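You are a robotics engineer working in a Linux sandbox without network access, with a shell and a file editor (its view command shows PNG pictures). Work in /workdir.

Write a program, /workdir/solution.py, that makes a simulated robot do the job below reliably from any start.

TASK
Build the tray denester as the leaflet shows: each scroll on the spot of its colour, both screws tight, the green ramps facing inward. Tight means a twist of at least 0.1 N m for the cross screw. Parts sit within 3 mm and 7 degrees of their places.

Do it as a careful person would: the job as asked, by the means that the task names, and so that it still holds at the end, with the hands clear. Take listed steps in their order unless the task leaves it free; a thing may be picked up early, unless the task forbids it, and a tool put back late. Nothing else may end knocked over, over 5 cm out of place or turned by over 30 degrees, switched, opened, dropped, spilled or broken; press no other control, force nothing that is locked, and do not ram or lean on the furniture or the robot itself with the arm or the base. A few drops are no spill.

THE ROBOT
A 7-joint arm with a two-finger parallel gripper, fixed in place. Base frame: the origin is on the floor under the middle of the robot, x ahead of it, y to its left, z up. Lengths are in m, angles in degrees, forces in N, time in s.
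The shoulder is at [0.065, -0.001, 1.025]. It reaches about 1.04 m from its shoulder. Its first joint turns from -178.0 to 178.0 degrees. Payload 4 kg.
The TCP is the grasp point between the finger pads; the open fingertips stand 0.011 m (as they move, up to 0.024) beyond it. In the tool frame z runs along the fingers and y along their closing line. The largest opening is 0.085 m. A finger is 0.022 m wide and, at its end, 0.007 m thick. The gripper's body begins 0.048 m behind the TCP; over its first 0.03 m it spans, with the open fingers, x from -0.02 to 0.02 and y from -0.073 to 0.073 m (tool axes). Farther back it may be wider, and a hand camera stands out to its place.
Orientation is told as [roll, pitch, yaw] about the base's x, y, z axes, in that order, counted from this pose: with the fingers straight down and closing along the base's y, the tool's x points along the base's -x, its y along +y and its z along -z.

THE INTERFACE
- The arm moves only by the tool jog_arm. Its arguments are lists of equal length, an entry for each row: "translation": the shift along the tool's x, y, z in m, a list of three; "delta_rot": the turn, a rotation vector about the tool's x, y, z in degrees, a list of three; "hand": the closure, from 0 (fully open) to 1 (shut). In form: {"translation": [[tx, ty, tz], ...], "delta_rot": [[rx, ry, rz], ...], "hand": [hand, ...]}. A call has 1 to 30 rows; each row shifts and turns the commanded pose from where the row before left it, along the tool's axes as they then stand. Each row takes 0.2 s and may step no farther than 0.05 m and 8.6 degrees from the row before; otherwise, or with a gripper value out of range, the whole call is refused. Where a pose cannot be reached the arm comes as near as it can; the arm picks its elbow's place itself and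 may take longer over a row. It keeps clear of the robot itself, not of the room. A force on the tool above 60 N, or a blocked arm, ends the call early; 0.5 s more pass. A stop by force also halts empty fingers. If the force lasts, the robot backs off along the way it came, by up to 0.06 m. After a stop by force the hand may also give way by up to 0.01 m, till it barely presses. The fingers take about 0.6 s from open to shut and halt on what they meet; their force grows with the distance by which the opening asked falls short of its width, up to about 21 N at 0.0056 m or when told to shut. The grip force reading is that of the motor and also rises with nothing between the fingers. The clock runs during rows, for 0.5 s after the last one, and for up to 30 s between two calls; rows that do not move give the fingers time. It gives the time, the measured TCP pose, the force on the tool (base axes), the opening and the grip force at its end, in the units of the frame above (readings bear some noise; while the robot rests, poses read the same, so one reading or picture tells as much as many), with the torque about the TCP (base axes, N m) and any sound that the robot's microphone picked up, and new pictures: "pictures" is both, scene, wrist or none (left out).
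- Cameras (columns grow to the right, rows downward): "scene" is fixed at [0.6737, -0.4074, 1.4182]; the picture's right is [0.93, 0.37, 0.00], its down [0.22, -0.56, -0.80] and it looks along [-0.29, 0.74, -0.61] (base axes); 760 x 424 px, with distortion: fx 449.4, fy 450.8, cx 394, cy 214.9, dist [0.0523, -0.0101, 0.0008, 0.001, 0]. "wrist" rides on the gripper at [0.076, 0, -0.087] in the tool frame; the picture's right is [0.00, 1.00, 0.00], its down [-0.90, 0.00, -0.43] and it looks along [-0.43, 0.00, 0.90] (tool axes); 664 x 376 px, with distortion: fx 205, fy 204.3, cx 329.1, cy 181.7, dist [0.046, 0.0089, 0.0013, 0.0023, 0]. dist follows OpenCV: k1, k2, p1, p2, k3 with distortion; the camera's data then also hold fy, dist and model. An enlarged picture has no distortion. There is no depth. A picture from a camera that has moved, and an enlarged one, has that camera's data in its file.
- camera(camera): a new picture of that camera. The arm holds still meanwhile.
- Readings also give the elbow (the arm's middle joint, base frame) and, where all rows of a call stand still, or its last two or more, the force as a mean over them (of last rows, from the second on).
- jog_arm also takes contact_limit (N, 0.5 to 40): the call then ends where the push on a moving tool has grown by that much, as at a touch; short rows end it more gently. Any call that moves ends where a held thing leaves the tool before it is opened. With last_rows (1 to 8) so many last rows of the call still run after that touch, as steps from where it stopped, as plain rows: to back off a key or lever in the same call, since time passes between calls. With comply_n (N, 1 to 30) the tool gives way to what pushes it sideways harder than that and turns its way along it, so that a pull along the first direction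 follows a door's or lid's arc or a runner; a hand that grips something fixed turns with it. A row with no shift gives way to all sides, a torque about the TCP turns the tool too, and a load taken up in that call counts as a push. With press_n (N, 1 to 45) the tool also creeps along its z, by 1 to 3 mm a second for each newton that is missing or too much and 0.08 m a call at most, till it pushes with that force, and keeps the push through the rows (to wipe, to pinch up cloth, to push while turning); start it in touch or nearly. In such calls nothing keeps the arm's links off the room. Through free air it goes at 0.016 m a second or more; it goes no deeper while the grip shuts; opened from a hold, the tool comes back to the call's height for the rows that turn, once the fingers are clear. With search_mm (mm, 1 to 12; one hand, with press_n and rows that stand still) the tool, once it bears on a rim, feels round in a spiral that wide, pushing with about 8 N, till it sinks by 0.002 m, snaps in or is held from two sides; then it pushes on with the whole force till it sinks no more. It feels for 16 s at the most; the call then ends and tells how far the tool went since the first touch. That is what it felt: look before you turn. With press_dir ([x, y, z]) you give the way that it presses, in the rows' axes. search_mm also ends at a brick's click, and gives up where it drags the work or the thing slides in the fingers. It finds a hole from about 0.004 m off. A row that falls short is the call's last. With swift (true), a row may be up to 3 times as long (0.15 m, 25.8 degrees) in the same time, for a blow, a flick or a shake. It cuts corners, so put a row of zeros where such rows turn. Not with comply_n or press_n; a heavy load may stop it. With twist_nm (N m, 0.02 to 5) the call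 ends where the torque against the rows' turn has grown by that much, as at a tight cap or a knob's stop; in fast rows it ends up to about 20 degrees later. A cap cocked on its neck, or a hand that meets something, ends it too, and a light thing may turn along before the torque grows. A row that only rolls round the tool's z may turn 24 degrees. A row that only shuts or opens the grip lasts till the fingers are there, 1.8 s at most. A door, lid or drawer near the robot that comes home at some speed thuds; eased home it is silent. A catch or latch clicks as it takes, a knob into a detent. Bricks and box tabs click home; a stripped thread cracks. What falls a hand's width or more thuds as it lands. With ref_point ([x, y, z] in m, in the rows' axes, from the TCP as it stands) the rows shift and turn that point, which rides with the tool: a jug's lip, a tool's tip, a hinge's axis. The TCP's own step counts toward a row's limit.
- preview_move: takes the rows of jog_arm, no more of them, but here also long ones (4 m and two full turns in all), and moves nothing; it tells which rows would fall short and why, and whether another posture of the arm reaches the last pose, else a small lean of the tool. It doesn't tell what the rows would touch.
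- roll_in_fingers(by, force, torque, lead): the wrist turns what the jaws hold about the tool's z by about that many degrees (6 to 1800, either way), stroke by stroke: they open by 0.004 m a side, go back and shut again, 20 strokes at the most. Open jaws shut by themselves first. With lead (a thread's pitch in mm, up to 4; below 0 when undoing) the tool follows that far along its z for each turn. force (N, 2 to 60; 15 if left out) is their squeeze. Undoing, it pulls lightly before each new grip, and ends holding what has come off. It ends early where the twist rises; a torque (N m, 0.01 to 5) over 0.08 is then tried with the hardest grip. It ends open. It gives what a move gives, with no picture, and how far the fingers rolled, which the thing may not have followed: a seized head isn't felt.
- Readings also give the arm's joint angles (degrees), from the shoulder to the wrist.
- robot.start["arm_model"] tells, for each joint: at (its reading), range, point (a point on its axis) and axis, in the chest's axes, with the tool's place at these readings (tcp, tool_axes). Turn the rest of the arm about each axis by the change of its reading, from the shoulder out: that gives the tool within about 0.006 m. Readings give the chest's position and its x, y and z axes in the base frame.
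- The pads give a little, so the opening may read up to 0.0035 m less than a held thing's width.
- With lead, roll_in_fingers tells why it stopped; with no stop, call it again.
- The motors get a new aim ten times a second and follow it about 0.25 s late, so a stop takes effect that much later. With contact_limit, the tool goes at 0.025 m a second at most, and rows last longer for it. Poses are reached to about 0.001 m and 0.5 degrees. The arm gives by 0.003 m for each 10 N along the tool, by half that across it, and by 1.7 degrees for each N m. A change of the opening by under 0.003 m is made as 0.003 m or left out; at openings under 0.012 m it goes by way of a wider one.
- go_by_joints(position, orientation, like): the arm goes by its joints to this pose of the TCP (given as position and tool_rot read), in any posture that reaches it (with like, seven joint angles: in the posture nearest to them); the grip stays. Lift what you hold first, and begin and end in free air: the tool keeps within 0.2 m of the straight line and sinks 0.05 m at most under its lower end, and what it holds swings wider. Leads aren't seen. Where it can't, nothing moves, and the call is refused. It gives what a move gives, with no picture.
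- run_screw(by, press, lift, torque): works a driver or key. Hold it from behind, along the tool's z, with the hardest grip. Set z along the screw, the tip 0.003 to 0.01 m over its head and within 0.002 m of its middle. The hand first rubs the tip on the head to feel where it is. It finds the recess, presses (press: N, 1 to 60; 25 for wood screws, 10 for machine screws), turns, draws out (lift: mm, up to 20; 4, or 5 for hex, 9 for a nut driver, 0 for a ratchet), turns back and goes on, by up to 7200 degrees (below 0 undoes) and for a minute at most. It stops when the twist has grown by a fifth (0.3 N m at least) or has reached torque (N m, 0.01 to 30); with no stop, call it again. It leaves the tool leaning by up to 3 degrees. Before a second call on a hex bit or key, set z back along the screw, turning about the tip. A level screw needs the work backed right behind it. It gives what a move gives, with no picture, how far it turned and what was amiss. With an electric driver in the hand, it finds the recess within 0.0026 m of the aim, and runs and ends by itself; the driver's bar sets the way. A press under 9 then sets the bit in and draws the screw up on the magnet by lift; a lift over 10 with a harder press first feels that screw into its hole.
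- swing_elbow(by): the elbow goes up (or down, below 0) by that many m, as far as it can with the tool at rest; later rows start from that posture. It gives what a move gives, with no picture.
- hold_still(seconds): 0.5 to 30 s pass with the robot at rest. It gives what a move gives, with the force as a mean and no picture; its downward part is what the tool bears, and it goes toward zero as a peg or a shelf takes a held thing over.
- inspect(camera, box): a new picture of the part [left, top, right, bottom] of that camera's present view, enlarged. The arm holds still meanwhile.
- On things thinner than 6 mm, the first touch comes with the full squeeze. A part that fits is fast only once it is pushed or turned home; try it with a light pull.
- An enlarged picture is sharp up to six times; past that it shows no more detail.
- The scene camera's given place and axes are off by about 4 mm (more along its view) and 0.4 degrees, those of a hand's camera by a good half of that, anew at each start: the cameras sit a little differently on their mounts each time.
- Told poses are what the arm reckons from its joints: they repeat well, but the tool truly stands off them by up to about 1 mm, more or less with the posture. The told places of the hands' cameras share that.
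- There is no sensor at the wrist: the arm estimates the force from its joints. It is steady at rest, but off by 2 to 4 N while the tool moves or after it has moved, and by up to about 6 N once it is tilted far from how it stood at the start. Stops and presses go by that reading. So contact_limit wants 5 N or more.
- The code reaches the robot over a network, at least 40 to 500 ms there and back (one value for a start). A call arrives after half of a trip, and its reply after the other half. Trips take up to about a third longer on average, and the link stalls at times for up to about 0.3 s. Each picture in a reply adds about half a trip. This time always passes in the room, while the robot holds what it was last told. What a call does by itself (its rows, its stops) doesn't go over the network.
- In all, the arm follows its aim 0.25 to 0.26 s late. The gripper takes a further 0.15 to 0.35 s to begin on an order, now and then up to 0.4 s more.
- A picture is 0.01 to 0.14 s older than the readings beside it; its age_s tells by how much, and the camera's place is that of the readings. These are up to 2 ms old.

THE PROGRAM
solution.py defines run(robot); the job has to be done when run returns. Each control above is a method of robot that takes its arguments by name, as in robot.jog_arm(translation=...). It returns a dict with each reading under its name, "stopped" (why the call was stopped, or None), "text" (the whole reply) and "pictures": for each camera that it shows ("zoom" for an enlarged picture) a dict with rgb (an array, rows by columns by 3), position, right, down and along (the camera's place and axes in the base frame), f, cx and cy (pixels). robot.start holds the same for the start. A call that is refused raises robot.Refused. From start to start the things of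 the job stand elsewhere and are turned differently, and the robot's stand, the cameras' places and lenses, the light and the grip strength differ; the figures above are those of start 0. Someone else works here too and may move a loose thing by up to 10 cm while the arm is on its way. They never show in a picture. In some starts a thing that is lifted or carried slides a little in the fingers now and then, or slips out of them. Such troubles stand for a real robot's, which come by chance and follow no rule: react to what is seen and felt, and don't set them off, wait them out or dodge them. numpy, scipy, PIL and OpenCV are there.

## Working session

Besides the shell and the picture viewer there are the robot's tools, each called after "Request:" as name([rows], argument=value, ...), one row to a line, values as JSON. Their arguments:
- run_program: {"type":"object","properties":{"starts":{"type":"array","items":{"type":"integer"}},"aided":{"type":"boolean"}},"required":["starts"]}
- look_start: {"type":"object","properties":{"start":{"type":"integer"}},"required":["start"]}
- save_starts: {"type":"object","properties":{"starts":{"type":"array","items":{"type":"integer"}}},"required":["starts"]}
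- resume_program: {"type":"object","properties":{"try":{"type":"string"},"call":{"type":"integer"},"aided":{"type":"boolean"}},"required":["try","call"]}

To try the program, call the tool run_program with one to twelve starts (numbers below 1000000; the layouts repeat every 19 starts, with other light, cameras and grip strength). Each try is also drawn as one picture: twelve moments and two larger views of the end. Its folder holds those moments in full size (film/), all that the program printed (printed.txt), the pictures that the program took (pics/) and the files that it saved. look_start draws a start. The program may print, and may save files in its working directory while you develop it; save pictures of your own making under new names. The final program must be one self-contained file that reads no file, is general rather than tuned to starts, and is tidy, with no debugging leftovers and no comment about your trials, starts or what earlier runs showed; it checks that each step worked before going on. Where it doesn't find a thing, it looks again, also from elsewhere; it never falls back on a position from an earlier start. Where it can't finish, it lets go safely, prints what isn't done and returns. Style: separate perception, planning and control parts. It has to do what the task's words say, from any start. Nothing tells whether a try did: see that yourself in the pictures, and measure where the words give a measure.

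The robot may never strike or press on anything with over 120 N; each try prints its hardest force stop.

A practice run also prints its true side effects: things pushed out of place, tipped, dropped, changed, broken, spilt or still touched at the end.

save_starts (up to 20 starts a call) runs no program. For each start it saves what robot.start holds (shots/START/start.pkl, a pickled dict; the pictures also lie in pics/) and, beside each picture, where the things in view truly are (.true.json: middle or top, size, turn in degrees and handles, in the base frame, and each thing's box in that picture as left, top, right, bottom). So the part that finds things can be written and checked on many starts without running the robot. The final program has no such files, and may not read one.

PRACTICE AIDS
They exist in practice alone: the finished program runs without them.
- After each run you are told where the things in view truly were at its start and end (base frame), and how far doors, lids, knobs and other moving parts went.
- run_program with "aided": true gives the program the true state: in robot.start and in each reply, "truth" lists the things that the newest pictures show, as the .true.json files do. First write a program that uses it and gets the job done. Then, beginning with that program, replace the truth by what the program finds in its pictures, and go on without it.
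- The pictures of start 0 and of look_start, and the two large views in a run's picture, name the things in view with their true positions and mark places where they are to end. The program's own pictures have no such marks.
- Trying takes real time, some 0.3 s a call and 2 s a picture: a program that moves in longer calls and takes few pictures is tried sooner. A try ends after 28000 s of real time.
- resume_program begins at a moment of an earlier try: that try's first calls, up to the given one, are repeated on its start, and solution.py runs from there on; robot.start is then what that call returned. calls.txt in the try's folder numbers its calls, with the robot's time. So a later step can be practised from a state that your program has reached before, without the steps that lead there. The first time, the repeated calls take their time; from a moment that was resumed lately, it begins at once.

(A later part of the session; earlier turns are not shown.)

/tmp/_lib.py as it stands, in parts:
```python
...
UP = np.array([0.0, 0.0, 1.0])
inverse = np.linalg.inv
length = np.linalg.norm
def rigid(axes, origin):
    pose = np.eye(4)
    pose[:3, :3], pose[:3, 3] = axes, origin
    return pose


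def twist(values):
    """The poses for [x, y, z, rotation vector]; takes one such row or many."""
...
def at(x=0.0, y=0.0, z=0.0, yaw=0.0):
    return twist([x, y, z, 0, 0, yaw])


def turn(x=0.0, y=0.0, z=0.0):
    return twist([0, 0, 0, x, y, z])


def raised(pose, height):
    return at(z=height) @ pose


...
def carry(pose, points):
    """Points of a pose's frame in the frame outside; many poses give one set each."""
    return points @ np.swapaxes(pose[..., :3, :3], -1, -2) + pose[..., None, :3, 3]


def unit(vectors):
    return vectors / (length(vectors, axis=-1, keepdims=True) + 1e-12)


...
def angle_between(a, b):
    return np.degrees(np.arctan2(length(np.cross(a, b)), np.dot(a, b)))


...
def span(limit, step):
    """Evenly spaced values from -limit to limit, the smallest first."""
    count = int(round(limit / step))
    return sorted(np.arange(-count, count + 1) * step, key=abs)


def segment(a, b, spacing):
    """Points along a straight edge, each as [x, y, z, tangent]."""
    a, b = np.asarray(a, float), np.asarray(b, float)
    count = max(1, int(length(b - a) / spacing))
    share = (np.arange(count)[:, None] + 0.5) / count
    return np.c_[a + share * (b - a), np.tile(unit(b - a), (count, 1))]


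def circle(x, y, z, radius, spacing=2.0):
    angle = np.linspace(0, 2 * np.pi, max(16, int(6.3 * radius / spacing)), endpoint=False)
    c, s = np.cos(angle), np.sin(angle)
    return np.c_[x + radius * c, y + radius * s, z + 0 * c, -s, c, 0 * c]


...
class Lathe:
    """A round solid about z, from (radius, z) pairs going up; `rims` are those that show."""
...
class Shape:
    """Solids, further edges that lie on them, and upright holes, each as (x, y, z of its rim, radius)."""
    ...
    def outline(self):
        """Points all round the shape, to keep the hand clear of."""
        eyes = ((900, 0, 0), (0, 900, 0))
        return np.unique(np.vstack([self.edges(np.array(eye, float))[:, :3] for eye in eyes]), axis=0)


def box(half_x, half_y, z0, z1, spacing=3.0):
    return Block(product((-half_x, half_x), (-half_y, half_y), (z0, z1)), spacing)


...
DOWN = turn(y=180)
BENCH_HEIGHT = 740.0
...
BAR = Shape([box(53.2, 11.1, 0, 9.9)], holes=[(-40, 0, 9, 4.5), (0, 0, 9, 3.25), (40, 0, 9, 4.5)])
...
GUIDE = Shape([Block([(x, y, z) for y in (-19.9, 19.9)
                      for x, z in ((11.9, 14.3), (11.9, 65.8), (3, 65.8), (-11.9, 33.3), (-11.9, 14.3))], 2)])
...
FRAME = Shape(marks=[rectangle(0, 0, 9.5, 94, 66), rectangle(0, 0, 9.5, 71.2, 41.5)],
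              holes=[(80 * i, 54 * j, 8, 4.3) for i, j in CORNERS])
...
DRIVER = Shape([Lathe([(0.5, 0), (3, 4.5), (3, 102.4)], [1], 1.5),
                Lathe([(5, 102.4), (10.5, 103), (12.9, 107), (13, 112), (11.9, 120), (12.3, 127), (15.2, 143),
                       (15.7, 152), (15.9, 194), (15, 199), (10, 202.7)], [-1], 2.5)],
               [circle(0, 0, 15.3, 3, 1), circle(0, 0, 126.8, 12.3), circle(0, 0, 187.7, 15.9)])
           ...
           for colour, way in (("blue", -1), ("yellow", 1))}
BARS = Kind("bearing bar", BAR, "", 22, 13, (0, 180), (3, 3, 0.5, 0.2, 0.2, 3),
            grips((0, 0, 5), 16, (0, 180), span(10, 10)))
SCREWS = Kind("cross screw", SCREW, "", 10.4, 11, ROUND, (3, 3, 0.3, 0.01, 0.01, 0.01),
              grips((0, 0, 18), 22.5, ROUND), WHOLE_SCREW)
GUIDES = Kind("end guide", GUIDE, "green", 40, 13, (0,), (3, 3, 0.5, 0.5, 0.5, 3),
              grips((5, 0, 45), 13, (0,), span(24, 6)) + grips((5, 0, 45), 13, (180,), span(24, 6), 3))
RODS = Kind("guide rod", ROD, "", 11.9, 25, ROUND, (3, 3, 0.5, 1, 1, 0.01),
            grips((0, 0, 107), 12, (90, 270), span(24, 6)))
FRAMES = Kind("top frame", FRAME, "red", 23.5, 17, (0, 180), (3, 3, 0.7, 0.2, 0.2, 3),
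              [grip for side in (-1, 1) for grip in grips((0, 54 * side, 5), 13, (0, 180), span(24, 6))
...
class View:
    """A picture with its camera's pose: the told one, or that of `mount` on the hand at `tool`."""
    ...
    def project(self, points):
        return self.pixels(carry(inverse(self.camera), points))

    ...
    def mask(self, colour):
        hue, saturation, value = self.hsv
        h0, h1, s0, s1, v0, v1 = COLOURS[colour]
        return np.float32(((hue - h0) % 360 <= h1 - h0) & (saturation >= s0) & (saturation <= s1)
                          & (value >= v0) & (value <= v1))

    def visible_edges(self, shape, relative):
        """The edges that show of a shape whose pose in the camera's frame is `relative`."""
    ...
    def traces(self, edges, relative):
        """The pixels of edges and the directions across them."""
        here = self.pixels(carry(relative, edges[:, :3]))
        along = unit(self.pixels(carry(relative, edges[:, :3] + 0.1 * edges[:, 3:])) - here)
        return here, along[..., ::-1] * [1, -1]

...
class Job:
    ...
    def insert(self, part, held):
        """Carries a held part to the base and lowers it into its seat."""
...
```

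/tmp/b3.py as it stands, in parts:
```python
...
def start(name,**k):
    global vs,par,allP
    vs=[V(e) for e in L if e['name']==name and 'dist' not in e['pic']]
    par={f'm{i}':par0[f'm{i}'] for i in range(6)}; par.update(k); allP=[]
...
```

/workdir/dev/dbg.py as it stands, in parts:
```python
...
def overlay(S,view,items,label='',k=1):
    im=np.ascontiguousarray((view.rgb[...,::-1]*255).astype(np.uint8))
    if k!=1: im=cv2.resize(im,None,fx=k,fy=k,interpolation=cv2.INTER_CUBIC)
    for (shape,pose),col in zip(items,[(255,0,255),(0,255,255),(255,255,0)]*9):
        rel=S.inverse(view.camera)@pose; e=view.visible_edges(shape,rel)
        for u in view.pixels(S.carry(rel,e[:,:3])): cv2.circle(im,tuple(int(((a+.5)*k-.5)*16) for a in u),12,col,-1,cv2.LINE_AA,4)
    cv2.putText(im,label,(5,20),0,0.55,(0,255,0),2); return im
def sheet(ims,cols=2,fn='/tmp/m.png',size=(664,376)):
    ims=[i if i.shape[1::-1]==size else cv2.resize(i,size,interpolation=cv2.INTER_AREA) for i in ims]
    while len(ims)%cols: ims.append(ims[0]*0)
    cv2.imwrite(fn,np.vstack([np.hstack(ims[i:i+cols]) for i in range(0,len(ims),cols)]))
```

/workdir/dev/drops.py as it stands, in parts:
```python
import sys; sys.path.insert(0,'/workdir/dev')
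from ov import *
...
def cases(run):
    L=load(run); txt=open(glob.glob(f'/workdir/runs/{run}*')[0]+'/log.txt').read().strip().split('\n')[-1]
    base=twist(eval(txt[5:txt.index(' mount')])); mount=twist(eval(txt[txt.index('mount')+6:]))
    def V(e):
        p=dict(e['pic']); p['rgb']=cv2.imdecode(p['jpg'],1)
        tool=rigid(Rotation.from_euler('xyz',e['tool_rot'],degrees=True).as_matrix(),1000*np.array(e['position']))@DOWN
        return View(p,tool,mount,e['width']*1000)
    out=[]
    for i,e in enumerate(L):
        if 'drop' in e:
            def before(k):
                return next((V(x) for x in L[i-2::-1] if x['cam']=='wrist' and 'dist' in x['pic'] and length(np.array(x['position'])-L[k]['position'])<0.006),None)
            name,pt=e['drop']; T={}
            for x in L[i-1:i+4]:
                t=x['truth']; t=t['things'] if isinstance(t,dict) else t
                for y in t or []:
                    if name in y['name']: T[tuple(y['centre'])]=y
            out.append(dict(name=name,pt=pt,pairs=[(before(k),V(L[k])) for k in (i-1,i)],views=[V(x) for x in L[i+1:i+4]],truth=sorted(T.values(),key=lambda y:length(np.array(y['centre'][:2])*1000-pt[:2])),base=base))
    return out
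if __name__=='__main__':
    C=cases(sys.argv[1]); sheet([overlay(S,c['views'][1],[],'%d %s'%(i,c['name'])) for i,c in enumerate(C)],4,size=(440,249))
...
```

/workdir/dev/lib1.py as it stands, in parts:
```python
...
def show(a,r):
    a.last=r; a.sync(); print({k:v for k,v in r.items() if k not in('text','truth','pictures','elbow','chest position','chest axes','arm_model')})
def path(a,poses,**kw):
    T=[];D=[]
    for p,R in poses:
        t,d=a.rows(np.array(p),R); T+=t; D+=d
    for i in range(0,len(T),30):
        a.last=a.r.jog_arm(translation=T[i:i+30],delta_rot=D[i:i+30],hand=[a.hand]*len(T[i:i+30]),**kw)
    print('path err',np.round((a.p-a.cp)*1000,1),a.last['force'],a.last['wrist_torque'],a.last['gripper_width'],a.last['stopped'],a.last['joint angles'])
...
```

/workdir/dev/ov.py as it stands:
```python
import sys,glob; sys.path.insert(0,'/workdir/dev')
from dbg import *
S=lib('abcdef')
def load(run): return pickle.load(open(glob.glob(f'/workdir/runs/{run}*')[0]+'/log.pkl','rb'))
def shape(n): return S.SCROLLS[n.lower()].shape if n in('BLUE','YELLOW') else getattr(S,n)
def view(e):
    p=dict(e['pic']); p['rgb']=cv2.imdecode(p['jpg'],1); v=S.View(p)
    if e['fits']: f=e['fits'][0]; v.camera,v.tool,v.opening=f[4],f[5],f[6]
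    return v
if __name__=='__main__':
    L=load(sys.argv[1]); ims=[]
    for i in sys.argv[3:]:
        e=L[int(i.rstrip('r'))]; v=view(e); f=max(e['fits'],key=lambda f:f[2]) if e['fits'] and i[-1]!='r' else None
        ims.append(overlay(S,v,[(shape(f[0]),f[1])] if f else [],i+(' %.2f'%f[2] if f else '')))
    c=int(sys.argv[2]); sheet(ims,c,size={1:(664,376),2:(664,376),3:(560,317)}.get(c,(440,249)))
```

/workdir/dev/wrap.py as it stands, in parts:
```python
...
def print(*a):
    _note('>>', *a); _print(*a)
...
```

View /tmp/m.png

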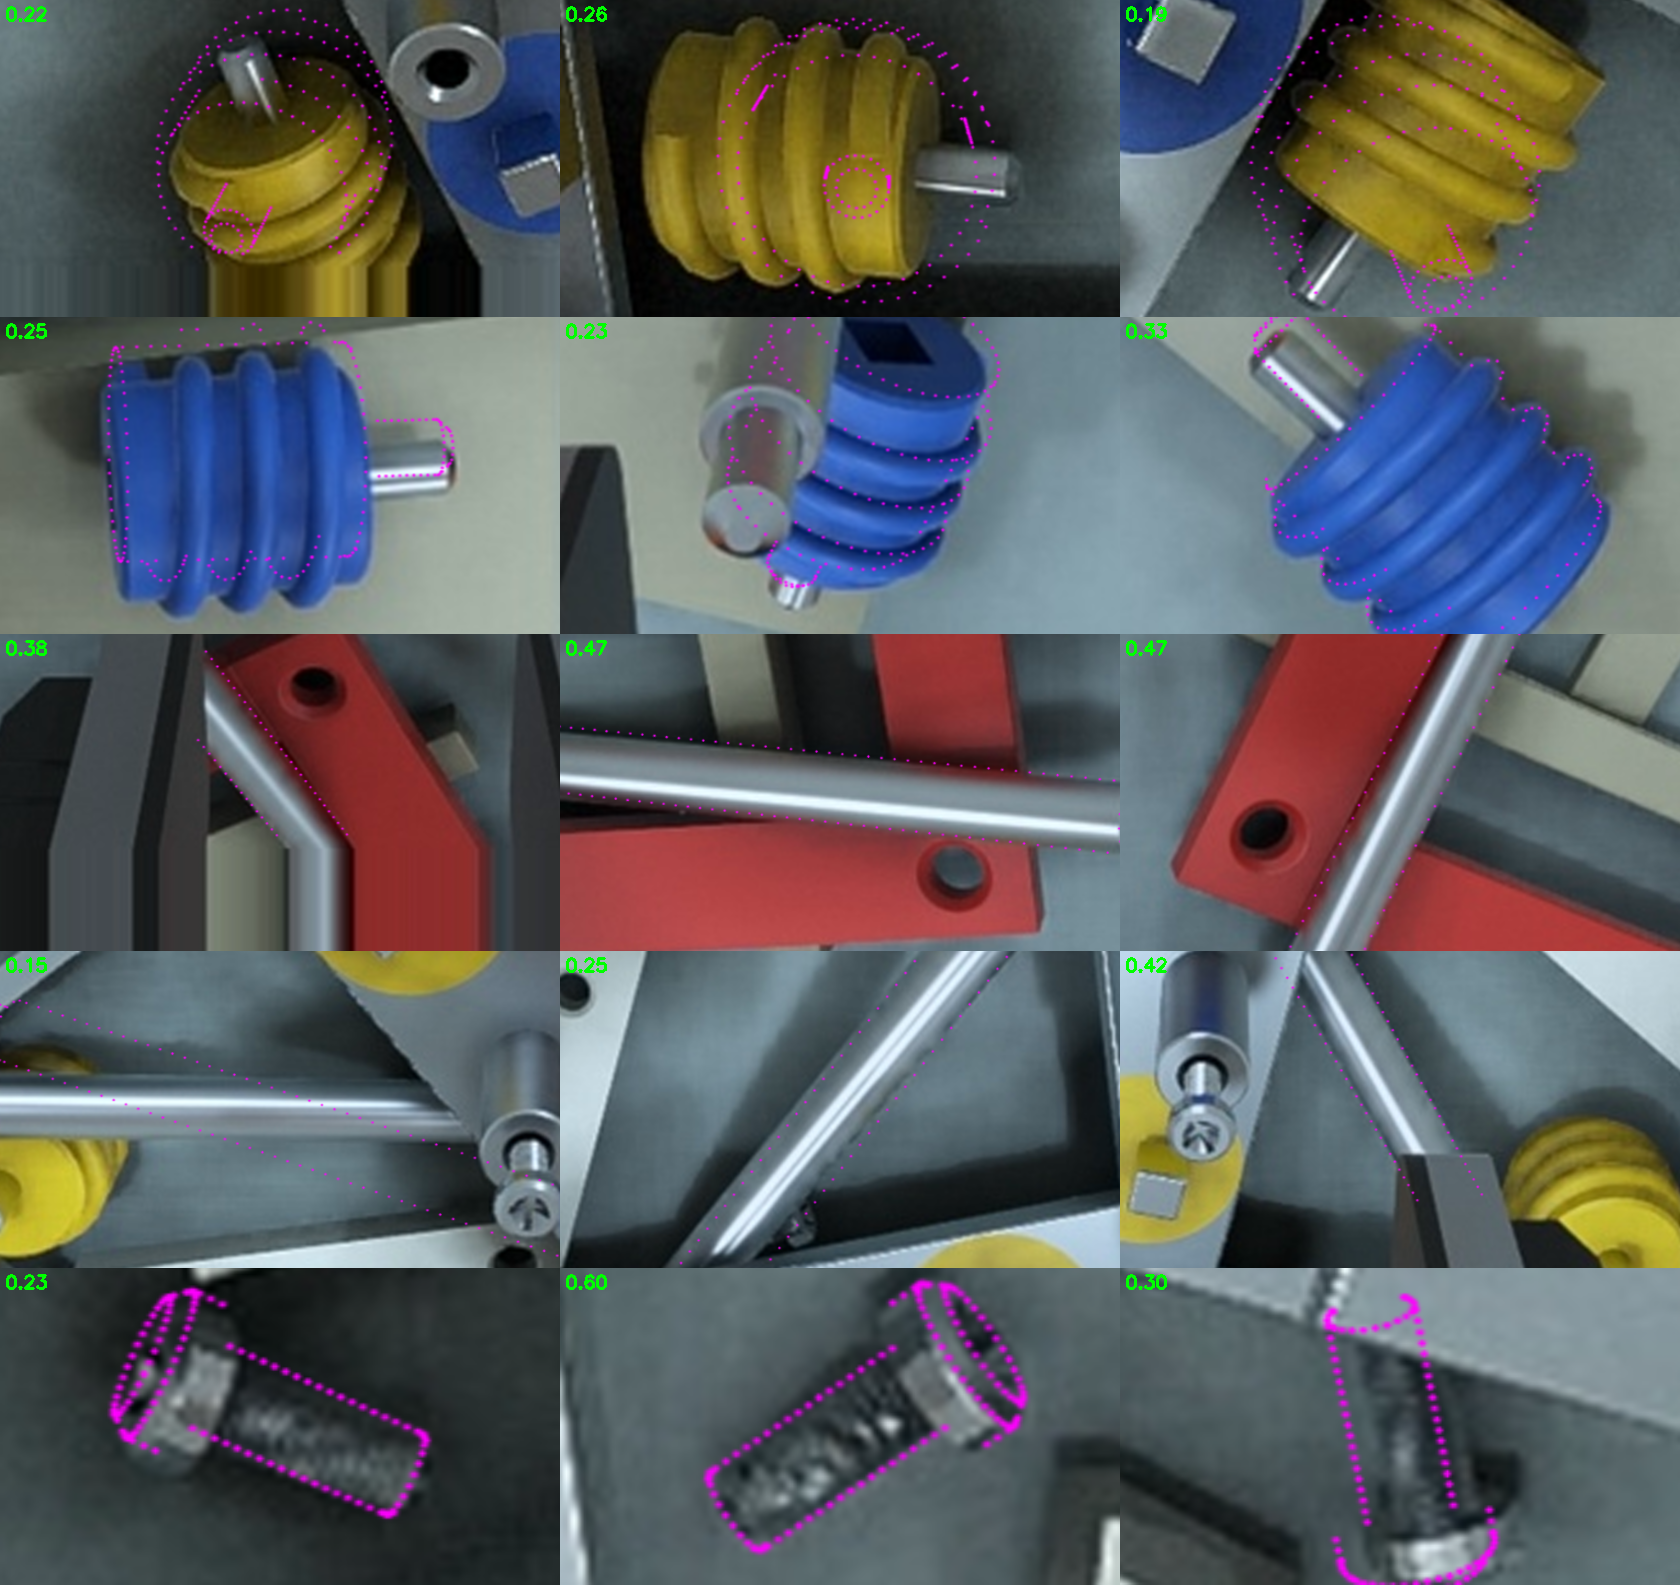

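```bash
cd /workdir; cat > /tmp/h2.py <<'E'
import sys,time; sys.path.insert(0,'/workdir/dev')
from drops import *
from scipy.spatial import cKDTree
from functools import lru_cache
class SLathe(Lathe):
    def __init__(s,profile,rims,spacing=2.0,sides=(-1,1)): super().__init__(profile,rims,spacing); s.sides=sides
    def edges(self, eye):
        found = list(self.rims)
        for (r0, z0), (r1, z1) in zip(self.profile, self.profile[1:]):
            if z1 == z0: continue
            cosine = (r0 + (r1 - r0) / (z1 - z0) * (eye[2] - z0)) / (np.hypot(*eye[:2]) + 1e-9)
            for side in self.sides if abs(cosine) < 1 else ():
                angle = np.arctan2(eye[1], eye[0]) + side * np.arccos(cosine)
                c, s = np.cos(angle), np.sin(angle)
                found.append(segment((r0 * c, r0 * s, z0), (r1 * c, r1 * s, z1), self.spacing))
        return np.vstack(found or [np.zeros((0, 6))])
ST=(-1,-.3,0,.3,1)
WHOLE_GUIDE = Shape(GUIDE.solids + [box(5, 13.8, 0, 14.3, 2)])
SC=Shape([SLathe([(15.5,0)]+[(17,z) for z in (5,11,17,23,29)]+[(15.5,33.5)],range(7),3,(-1,-1,1,1)),SLathe([(4,34),(4,47)],[1],1.5,ST)])
RD=Shape([SLathe([(6,0),(6,124)],[0,1],4,ST),SLathe([(4,124),(4,138.1),(1.55,140.6)],[1],2.5,ST)],[circle(0,0,0,6,1.2),circle(0,0,124,6,1.5)])
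SW=Shape([Lathe([(5.35,16),(5.35,18.5),(4.3,19.8)],[0,1],0.8),SLathe([(3,0),(3,16)],[0],0.8,(-1,1))])
K={'blue scroll':(SC,'blue',[at(),turn(y=90)],(0,0,30),2.0),
   'yellow scroll':(SC,'yellow',[at(),turn(y=90)],(0,0,30),2.0),
   'bearing bar':(BAR,'',[at(),turn(x=90)],(53,11,0),2.0),
   'cross screw':(SW,'',[turn(y=79),turn(y=180)],(0,0,12),1.0),
   'end guide':(WHOLE_GUIDE,'green',[at(),turn(y=90),turn(y=-115),turn(x=90),turn(x=-90)],(0,20,30),3.0),
   'guide rod':(RD,'',[at(),turn(y=90)],(0,0,70),2.0),
   'top frame':(FRAME,'red',[at()],(94,66,0),4.0),
   'driver':(DRIVER,'',[turn(y=86.5)],(0,0,100),3.0)}
def sparse(features, gap):
    tree, free, kept = cKDTree(features), np.ones(len(features), bool), []
    for k in range(len(features)):
        if free[k]:
            kept.append(k); free[tree.query_ball_point(features[k], gap)] = False
    return kept
def attitudes(lies, extent, cell):
    tilts = sorted(((x, y) for x, y in product(span(30, 3), repeat=2) if np.hypot(x, y) <= 30), key=length)
    yaws = twist([(0,0,0,0,0,a) for a in range(0, 360, 2)])
    poses = np.concatenate([turn(*tilt) @ yaws @ lie for tilt in tilts for lie in lies])
    return poses[sparse((poses[:, :3, :3] * extent).reshape(-1, 9), 2.2 * cell)]
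@lru_cache(16)
def bias_of(view, colour, px):
    gx, gy = view.slopes
    xx, yy, xy = (gx * gx).sum(2), (gy * gy).sum(2), (gx * gy).sum(2)
    weight = 1 / (xx + yy + (2 * view.grain) ** 2)
    b = cv2.GaussianBlur(np.dstack([(xx - yy) * weight, 2 * xy * weight]), (0, 0), px)
    b = b / np.maximum(length(b,axis=2,keepdims=True), SAT)
    if colour: b = b * (0.4 + 0.6 * cv2.dilate(view.mask(colour), np.ones((9, 9))))[...,None]
    return b
SAT=0.5
def px_of(view,point,mm): return max(0.7, round(mm * view.focal[0] / carry(inverse(view.camera), point[None])[0, 2],0))
def layers(view, colour, corner, count, levels, cell):
    bias = bias_of(view,colour,px_of(view,corner + [count * cell / 2, count * cell / 2, 40],0.6*cell))
    g = np.stack(np.meshgrid(np.arange(count) * cell, np.arange(count) * cell, [0.0]), -1)[:, :, 0] + corner
    f = np.array([cv2.remap(bias, np.float32(view.project(g + 2 * cell * k * UP)), None, cv2.INTER_LINEAR) for k in range(levels)])
    a = np.arange(8) * np.pi / 4
    return np.int16([100 * (f[..., 0] * np.cos(t) + f[..., 1] * np.sin(t)) for t in a])
_A={}
def hunt(views, name, around, radius):
    shape, colour, lies, extent, cell = K[name]
    middle = (shape.outline.min(0) + shape.outline.max(0)) / 2
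    reach = length(shape.outline - middle, axis=1).max() + 2 * cell
    corner = np.r_[around[:2] - radius - reach, BENCH_HEIGHT - 2 * cell]
    n, nz = int(2 * radius / cell), int(45 / cell)
    vols = [layers(v, colour, corner, n + int(2 * reach / cell) + 2, nz + int(reach / cell) + 2, cell) for v in views]
    if name not in _A: _A[name]=attitudes(lies, extent, cell)
    found = []
    for att in _A[name]:
        pose = att @ at(*-middle); pose = raised(pose, -carry(pose, shape.outline)[:, 2].min())
        score = np.zeros((nz, n, n), np.int16)
        for v, vol in zip(views, vols):
            rel = inverse(v.camera) @ at(*around[:2], BENCH_HEIGHT + 15) @ pose
            tool, v.tool = v.tool, None
            edges = v.visible_edges(shape, rel); v.tool = tool
            if len(edges) < 12: continue
            edges = edges[np.linspace(0, len(edges) - 1, 60).astype(int)]
            _, across = v.traces(edges, rel)
            bins = np.round(np.arctan2(across[:, 1], across[:, 0]) * 8 / np.pi).astype(int) % 8
            idx = np.round((carry(pose, edges[:, :3]) + [reach, reach, 0]) / [cell, cell, 2 * cell]).astype(int)
            for b, (x, y, z) in zip(bins, idx):
                score += vol[b, z:z + nz, y:y + n, x:x + n]
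        for _ in range(3):
            z, y, x = np.unravel_index(score.argmax(), score.shape)
            found.append((score[z, y, x] / (60 * len(views) * 100), at(*corner + [reach + x * cell, reach + y * cell, 2 * cell * z]) @ pose))
            r = int(20 / cell); score[:, max(y - r, 0):y + r, max(x - r, 0):x + r] = 0
    found.sort(key=lambda f: -f[0])
    poses = np.array([p for _, p in found]); feats = np.c_[(poses[:, :3, :3] * extent).reshape(-1, 9), carry(poses, middle[None])[:, 0]]
    return [found[k] for k in sparse(feats, 6 * cell)], middle
def scores(v,shape,colour,pose,trials,blur):
    rel=inverse(v.camera)@pose; edges=v.visible_edges(shape,rel)
    if len(edges)<20: return np.zeros(len(trials))
    edges=edges[::1+len(edges)//160]
    here,across=v.traces(edges,inverse(v.camera)@trials)
    f=cv2.remap(bias_of(v,colour,px_of(v,pose[:3,3],blur)),np.float32(here),None,cv2.INTER_LINEAR); nx,ny=across[...,0],across[...,1]
    return (f[...,0]*(nx*nx-ny*ny)+f[...,1]*2*nx*ny).mean(1)
rng=np.random.default_rng(0)
def polish(views,name,pose,middle):
    shape, colour, lies, extent, cell = K[name]
    ang=57/np.maximum([np.hypot(extent[1],extent[2]),np.hypot(extent[0],extent[2]),np.hypot(extent[0],extent[1])],12)
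    for k in (1.5,1,1,.6,.6,.4,.3):
        trials=pose@at(*middle)@twist(rng.normal(size=(300,6))*cell*k*np.r_[1,1,1,ang])@at(*-middle); trials[0]=pose
        sc=np.array([scores(v,shape,colour,pose,trials,0.6*cell if k>.5 else .3*cell) for v in views]); b=sc.sum(0).argmax(); pose=trials[b]
    return pose,sc[:,b]
if __name__=='__main__':
  for arg in sys.argv[1:]:
    run,idx=arg.split(':'); C=cases('028_start'+run); ims=[]
    for i in map(int,idx.split(',')):
        c=C[i]
        t=time.time(); cand,middle=hunt(c['views'],c['name'],c['pt'],120); t1=time.time()-t
        shape=K[c['name']][0]; res=[]
        for k,(s,p) in enumerate(cand[:20]):
            p2,sup=polish(c['views'],c['name'],p,middle); m=carry(p2,middle[None])[0]
            err=min([length(np.array(y['centre'])*1000-m) for y in c['truth']] or [999])
            res.append((np.mean(sorted(sup)[1:]),k,s,err,p2,sup))
        res.sort(key=lambda r:-r[0])
        wrong=[r for r in res if r[3]>12]
        print(run,i,c['name'],'t %.0f %.0f'%(t1,time.time()-t-t1),'| best %.2f rank %d sc %.2f err %.1f tilt %.0f'%(*res[0][:4],angle_between(res[0][4][:3,2],UP)),'(%d)'%c['truth'][0]['tilt'],np.round(res[0][5],2),'| wrong', '%.2f rank %d sc %.2f'%wrong[0][:3] if wrong else '', '| true',next(('%.2f rank %d'%r[:2] for r in res if r[3]<=12),''),flush=True)
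        ims.append(overlay(S,c['views'][int(np.argmax(res[0][5]))],[(shape,res[0][4])],'%d %.2f'%(i,res[0][0])))
    sheet(ims,4,size=(440,249),fn='/tmp/h_%s.png'%run)
E
export OMP_NUM_THREADS=1 OPENBLAS_NUM_THREADS=1; (timeout 570 python /tmp/h2.py 6:0,1,2,4,5,7,8,9,10,11,13 1:6,8,10,11,12 > /tmp/o6.txt 2>&1 &) ; sleep 3; timeout 560 python /tmp/h2.py 5:1,2,3,4,6,8,9,10,11,12,13,14 1:4,5,13; sleep 15; cat /tmp/o6.txt
```

```text
5 1 yellow scroll t 4 2 | best 0.80 rank 11 sc 0.28 err 11.4 tilt 151 (0) [0.66 0.94 0.67] | wrong 0.79 rank 9 sc 0.29 | true 0.80 rank 11
5 2 yellow scroll t 4 2 | best 0.83 rank 14 sc 0.27 err 11.6 tilt 150 (0) [0.67 0.69 0.96] | wrong 0.80 rank 19 sc 0.26 | true 0.83 rank 14
5 3 blue scroll t 4 2 | best 0.46 rank 1 sc 0.35 err 2.8 tilt 111 (90) [0.37 0.56 0.35] | wrong 0.46 rank 6 sc 0.30 | true 0.46 rank 1
5 4 bearing bar t 54 4 | best 0.86 rank 0 sc 0.55 err 0.2 tilt 2 (0) [0.84 0.49 0.89] | wrong 0.64 rank 4 sc 0.48 | true 0.86 rank 0
5 6 cross screw t 22 2 | best 0.64 rank 2 sc 0.44 err 80.2 tilt 176 (79) [0.64 0.64 0.62] | wrong 0.64 rank 2 sc 0.44 | true 
5 8 end guide t 25 3 | best 0.86 rank 11 sc 0.29 err 1.6 tilt 88 (90) [0.82 0.91 0.77] | wrong 0.64 rank 15 sc 0.26 | true 0.86 rank 11
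5 9 end guide t 25 3 | best 0.88 rank 2 sc 0.44 err 1.0 tilt 74 (74) [0.87 0.9  0.86] | wrong 0.59 rank 1 sc 0.44 | true 0.88 rank 2
5 10 guide rod t 20 2 | best 0.80 rank 15 sc 0.41 err 0.8 tilt 73 (73) [0.71 0.83 0.78] | wrong 0.63 rank 19 sc 0.40 | true 0.80 rank 15
5 11 guide rod t 26 3 | best 0.74 rank 6 sc 0.52 err 6.1 tilt 97 (74) [0.63 0.84 0.61] | wrong 0.59 rank 10 sc 0.51 | true 0.74 rank 6
5 12 guide rod t 25 2 | best 0.70 rank 9 sc 0.39 err 20.1 tilt 72 (73) [0.37 0.77 0.63] | wrong 0.70 rank 9 sc 0.39 | true 0.56 rank 6
5 13 top frame t 25 2 | best 0.42 rank 11 sc 0.14 err 23.6 tilt 9 (18) [0.37 0.21 0.48] | wrong 0.42 rank 11 sc 0.14 | true 
5 14 driver t 11 2 | best 0.88 rank 3 sc 0.44 err 4.8 tilt 87 (22) [0.76 0.83 0.93] | wrong 0.62 rank 2 sc 0.44 | true 0.88 rank 3
1 4 bearing bar t 49 3 | best 0.84 rank 1 sc 0.53 err 1.1 tilt 91 (90) [0.78 0.84 0.83] | wrong 0.69 rank 10 sc 0.43 | true 0.84 rank 1
1 5 bearing bar t 54 2 | best 0.93 rank 1 sc 0.64 err 1.4 tilt 2 (180) [0.97 0.85 0.9 ] | wrong 0.64 rank 14 sc 0.37 | true 0.93 rank 1
1 13 top frame t 27 2 | best 0.99 rank 3 sc 0.38 err 2.5 tilt 7 (6) [0.99 0.98 0.95] | wrong 0.71 rank 13 sc 0.31 | true 0.99 rank 3
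6 0 blue scroll t 5 2 | best 0.74 rank 12 sc 0.32 err 46.2 tilt 149 (90) [0.37 0.81 0.67] | wrong 0.74 rank 12 sc 0.32 | true 0.49 rank 17
6 1 yellow scroll t 5 2 | best 0.86 rank 5 sc 0.30 err 13.0 tilt 163 (0) [0.59 0.81 0.91] | wrong 0.86 rank 5 sc 0.30 | true 0.72 rank 16
6 2 yellow scroll t 5 2 | best 0.72 rank 8 sc 0.34 err 84.2 tilt 146 (90) [0.78 0.65 0.34] | wrong 0.72 rank 8 sc 0.34 | true 0.45 rank 5
6 4 bearing bar t 60 3 | best 0.90 rank 1 sc 0.61 err 1.8 tilt 18 (162) [0.79 0.89 0.91] | wrong 0.64 rank 5 sc 0.41 | true 0.90 rank 1
6 5 bearing bar t 53 2 | best 0.92 rank 12 sc 0.44 err 1.1 tilt 17 (164) [0.87 0.91 0.93] | wrong 0.61 rank 2 sc 0.49 | true 0.92 rank 12
6 7 cross screw t 17 2 | best 0.72 rank 19 sc 0.38 err 49.2 tilt 169 (79) [0.89 0.56 0.5 ] | wrong 0.72 rank 19 sc 0.38 | true 0.64 rank 7
6 8 end guide t 26 4 | best 0.83 rank 0 sc 0.47 err 1.1 tilt 113 (117) [0.84 0.73 0.81] | wrong 0.62 rank 3 sc 0.31 | true 0.83 rank 0
6 9 end guide t 36 4 | best 0.67 rank 7 sc 0.25 err 1.1 tilt 89 (90) [0.67 0.68 0.54] | wrong 0.43 rank 1 sc 0.31 | true 0.67 rank 7
6 10 guide rod t 21 2 | best 0.55 rank 17 sc 0.41 err 17.2 tilt 86 (90) [0.4  0.57 0.53] | wrong 0.55 rank 17 sc 0.41 | true 0.47 rank 7
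6 11 guide rod t 20 2 | best 0.69 rank 16 sc 0.41 err 4.4 tilt 76 (87) [0.66 0.53 0.72] | wrong 0.65 rank 13 sc 0.43 | true 0.69 rank 16
6 13 top frame t 26 2 | best 0.97 rank 0 sc 0.44 err 3.2 tilt 5 (5) [0.91 0.96 0.97] | wrong 0.86 rank 15 sc 0.22 | true 0.97 rank 0
1 6 cross screw t 16 2 | best 0.74 rank 13 sc 0.33 err 79.9 tilt 35 (79) [0.61 0.87 0.26] | wrong 0.74 rank 13 sc 0.33 | true 
1 8 end guide t 29 3 | best 0.77 rank 0 sc 0.54 err 1.1 tilt 88 (90) [0.7  0.83 0.7 ] | wrong 0.63 rank 19 sc 0.23 | true 0.77 rank 0
1 10 guide rod t 21 2 | best 0.65 rank 9 sc 0.29 err 3.3 tilt 102 (102) [0.77 0.45 0.54] | wrong 0.48 rank 1 sc 0.31 | true 0.65 rank 9
1 11 guide rod t 22 2 | best 0.74 rank 1 sc 0.37 err 7.0 tilt 93 (90) [0.66 0.81 0.58] | wrong 0.55 rank 9 sc 0.33 | true 0.74 rank 1
1 12 guide rod t 20 2 | best 0.78 rank 0 sc 0.53 err 3.7 tilt 84 (90) [0.8  0.75 0.63] | wrong 0.67 rank 14 sc 0.44 | true 0.78 rank 0
```

```bash
cd /workdir; python - <<'E'
s=open('/tmp/h2.py').read()
s=s.replace("RD=Shape(","""class C2(Coil):
    def edges(self, eye):
        aside = self.thickness * unit(np.cross(self.course, eye - self.spine))
        flanks = [self.spine + side * aside for side in (-1, 1)]
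        return np.vstack([np.c_[flank, unit(np.gradient(flank, axis=0))] for flank in flanks])
def SCf(way): return Shape([Lathe([(15.5, 0), (15.5, 32.5), (14.1, 34)], [0, 1],1.2),SLathe([(4, 34), (4, 46), (2.5, 47.6)], [1], 1.0,(-1,0,1)),C2(16.1,2.2,3.4,8.85,3,way)])
RD=Shape(""")
s=s.replace("(SC,'blue',[at(),turn(y=90)],(0,0,30),2.0)","(SCf(-1),'blue',[at(),turn(y=90)]+[turn(y=90)@at(yaw=a) for a in (90,180,270)],(4,0,26),2.0)").replace("(SC,'yellow',[at(),turn(y=90)],(0,0,30),2.0)","(SCf(1),'yellow',[at(),turn(y=90)]+[turn(y=90)@at(yaw=a) for a in (90,180,270)],(4,0,26),2.0)")
s=s.replace("np.hypot(extent[0],extent[1])],12)","np.hypot(extent[0],extent[1])],4)")
s=s.replace("def polish(views,name,pose,middle):\n    shape, colour, lies, extent, cell = K[name]","def polish(views,name,pose,middle,other=None):\n    shape, colour, lies, extent, cell = K[name]; shape=other or shape")
s=s.replace("cand[:20]","cand[:40]")
s=s.replace("m=carry(p2,middle[None])[0]\n","""m=carry(p2,middle[None])[0]
            if c['name']=='guide rod':
                p2,sup2=polish(c['views'],c['name'],p2,middle,RD2); m=carry(p2,middle[None])[0]; sup=(sup+sup2)/2
            loc=carry(inverse(c['base'])@p2,shape.outline); a=abs(loc)
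            if ((loc[:,2]<-4)&(a[:,0]<96)&(a[:,1]<84)&((a[:,0]>71)|(a[:,1]>51))).mean()>0.05 or loc[:,2].min()<-36: continue
""")
s=s.replace("SW=Shape(","RD2=Shape([Lathe([(6,0),(6,124)],[0,1],2.5),Lathe([(4,124),(4,138.1),(1.55,140.6)],[1],1.5)],[circle(0,0,0,6,1.2),circle(0,0,124,6,1.5)])\nSW=Shape(")
s=s.replace("[turn(y=79),turn(y=180)]","[turn(y=79)]")
s=s.replace("'(%d)'%c['truth'][0]['tilt']","'(%d)'%min(c['truth'],key=lambda y:length(np.array(y['centre'])*1000-carry(res[0][4],middle[None])[0]))['tilt']")
open('/tmp/h2.py','w').write(s)
E
export OMP_NUM_THREADS=1 OPENBLAS_NUM_THREADS=1; (timeout 570 python /tmp/h2.py 6:0,1,2,3,7,10,11 1:1,10,11,12 > /tmp/o6.txt 2>&1 &) ; sleep 3; timeout 560 python /tmp/h2.py 5:1,2,3,6,10,11,12; sleep 100; cat /tmp/o6.txt
```

```text
5 1 yellow scroll t 21 7 | best 0.85 rank 0 sc 0.79 err 1.4 tilt 1 (0) [0.8  0.84 0.86] | wrong 0.67 rank 29 sc 0.23 | true 0.85 rank 0
5 2 yellow scroll t 22 7 | best 0.85 rank 0 sc 0.72 err 1.1 tilt 3 (0) [0.7  0.86 0.83] | wrong 0.37 rank 32 sc 0.24 | true 0.85 rank 0
5 3 blue scroll t 23 7 | best 0.62 rank 17 sc 0.27 err 2.0 tilt 87 (90) [0.64 0.48 0.59] | wrong 0.57 rank 2 sc 0.40 | true 0.62 rank 17
5 6 cross screw t 15 3 | best 0.61 rank 17 sc 0.31 err 76.2 tilt 29 (79) [0.42 0.8  0.4 ] | wrong 0.61 rank 17 sc 0.31 | true 
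5 10 guide rod t 21 7 | best 0.77 rank 1 sc 0.48 err 0.8 tilt 72 (73) [0.76 0.66 0.79] | wrong 0.63 rank 24 sc 0.39 | true 0.77 rank 1
5 11 guide rod t 18 7 | best 0.68 rank 31 sc 0.46 err 0.8 tilt 74 (74) [0.7  0.66 0.64] | wrong 0.58 rank 10 sc 0.51 | true 0.68 rank 31
5 12 guide rod t 18 7 | best 0.59 rank 36 sc 0.34 err 34.6 tilt 63 (73) [0.4  0.71 0.46] | wrong 0.59 rank 36 sc 0.34 | true 0.38 rank 35
6 0 blue scroll t 21 7 | best 0.60 rank 20 sc 0.31 err 2.5 tilt 89 (90) [0.5  0.57 0.63] | wrong 0.57 rank 36 sc 0.25 | true 0.60 rank 20
6 1 yellow scroll t 23 7 | best 0.83 rank 8 sc 0.30 err 14.2 tilt 167 (0) [0.67 0.76 0.89] | wrong 0.83 rank 8 sc 0.30 | true 0.81 rank 2
6 2 yellow scroll t 24 7 | best 0.62 rank 5 sc 0.39 err 13.4 tilt 89 (90) [0.62 0.61 0.39] | wrong 0.62 rank 5 sc 0.39 | true 0.57 rank 3
6 3 blue scroll t 22 7 | best 0.81 rank 4 sc 0.52 err 0.9 tilt 1 (0) [0.77 0.83 0.79] | wrong 0.79 rank 7 sc 0.33 | true 0.81 rank 4
6 7 cross screw t 15 3 | best 0.78 rank 8 sc 0.32 err 28.4 tilt 23 (19) [0.61 0.94 0.41] | wrong 0.78 rank 8 sc 0.32 | true 0.74 rank 0
6 10 guide rod t 19 7 | best 0.50 rank 4 sc 0.45 err 29.6 tilt 103 (90) [0.4  0.55 0.44] | wrong 0.50 rank 4 sc 0.45 | true 
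6 11 guide rod t 18 7 | best 0.60 rank 9 sc 0.44 err 7.2 tilt 91 (87) [0.53 0.66 0.37] | wrong 0.52 rank 7 sc 0.45 | true 0.60 rank 9
1 1 yellow scroll t 20 6 | best 0.81 rank 10 sc 0.28 err 13.2 tilt 176 (0) [0.74 0.72 0.88] | wrong 0.81 rank 10 sc 0.28 | true 0.80 rank 3
1 10 guide rod t 21 8 | best 0.57 rank 11 sc 0.29 err 85.0 tilt 17 (102) [0.56 0.12 0.57] | wrong 0.57 rank 11 sc 0.29 | true 
1 11 guide rod t 22 9 | best 0.63 rank 2 sc 0.37 err 2.5 tilt 93 (90) [0.52 0.74 0.39] | wrong 0.49 rank 12 sc 0.32 | true 0.63 rank 2
```

```bash
cd /workdir; cat > /tmp/t3.py <<'E'
import sys; sys.path.insert(0,'/workdir/dev')
from drops import *
L=load('027_start5')
txt=open(glob.glob('/workdir/runs/027_start5*')[0]+'/log.txt').read().strip().split('\n')[-1]
base=twist(eval(txt[5:txt.index(' mount')])); mount=twist(eval(txt[txt.index('mount')+6:]))
def ortho(v,pose,z,hx,hy,k=3):
    g=np.stack(np.meshgrid(np.arange(-hx*k,hx*k)/k,-np.arange(-hy*k,hy*k)/k,[z]),-1)[:,:,0]
    im=cv2.remap(np.uint8(v.rgb[...,::-1]*255),np.float32(v.project(carry(pose,g.reshape(-1,3))).reshape(g.shape[:2]+(2,))),None,cv2.INTER_CUBIC)
    for x in range(-(hx//20)*20,hx,20):
        for y in range(-(hy//20)*20,hy,20): cv2.drawMarker(im,(int((x+hx)*k),int((hy-y)*k)),(255,0,255) if x and y else (0,255,0),0,5)
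    return im
def V(e):
    p=dict(e['pic']); p['rgb']=cv2.imdecode(p['jpg'],1)
    tool=rigid(Rotation.from_euler('xyz',e['tool_rot'],degrees=True).as_matrix(),1000*np.array(e['position']))@DOWN
    return View(p,tool,mount,e['width']*1000)
ims=[ortho(V(L[3]),base,0,140,100),ortho(V(L[3]),base,15,140,100)]
rb=max(L[56]['fits'],key=lambda f:f[2])[1]
ims+=[ortho(V(L[56]),rb,27,140,100),ortho(V(L[56]),rb,35,140,100)]
fr=max(L[77]['fits'],key=lambda f:f[2])[1]
ims+=[ortho(V(L[77]),fr,0,140,100), ortho(V(L[77]),fr,9.5,140,100)]
sheet(ims,2,size=(840,600))
import pickle
st=pickle.load(open('/workdir/shots/0/start.pkl','rb')); print([(j['range']) for j in st['arm_model']['joints']] if 'joints' in st['arm_model'] else st['arm_model'])
print([np.round(j['point'],3) for j in st['arm_model']['joints']])
E
python /tmp/t3.py
```

```text
{'at': [82.08, 21.25, -3.75, 86.76, 1.41, 72.01, 94.0], 'range': [[-175.0, 175.0], [-126.0, 126.0], [-175.0, 175.0], [2.0, 145.0], [-175.0, 175.0], [-117.0, 117.0], [-175.0, 175.0]], 'point': [[0.06, 0.0, -0.1284], [0.0653, -0.0007, 0.0], [0.0821, 0.0739, 0.1961], [0.0863, 0.1499, 0.3923], [0.0937, 0.3482, 0.3282], [0.1006, 0.4488, 0.2955], [0.1003, 0.4488, 0.128]], 'axis': [[0.0, 0.0, 1.0], [-0.9905, 0.1378, 0.0], [-0.05, -0.359, -0.932], [-0.9967, 0.0772, 0.0237], [-0.0661, -0.9489, 0.3084], [-0.9976, 0.0696, 0.0003], [0.0003, -0.0004, 1.0]], 'slides': [False, False, False, False, False, False, False], 'tcp': [0.1003, 0.4489, -0.014], 'tool_axes': [[-1.0, -0.0002, 0.0003], [-0.0002, 1.0, 0.0004], [-0.0003, 0.0004, -1.0]]}Traceback (most recent call last):
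  File "/tmp/t3.py", line 24, in <module>
    print([np.round(j['point'],3) for j in st['arm_model']['joints']])
                                           ~~~~~~~~~~~~~~~^^^^^^^^^^
KeyError: 'joints'
```

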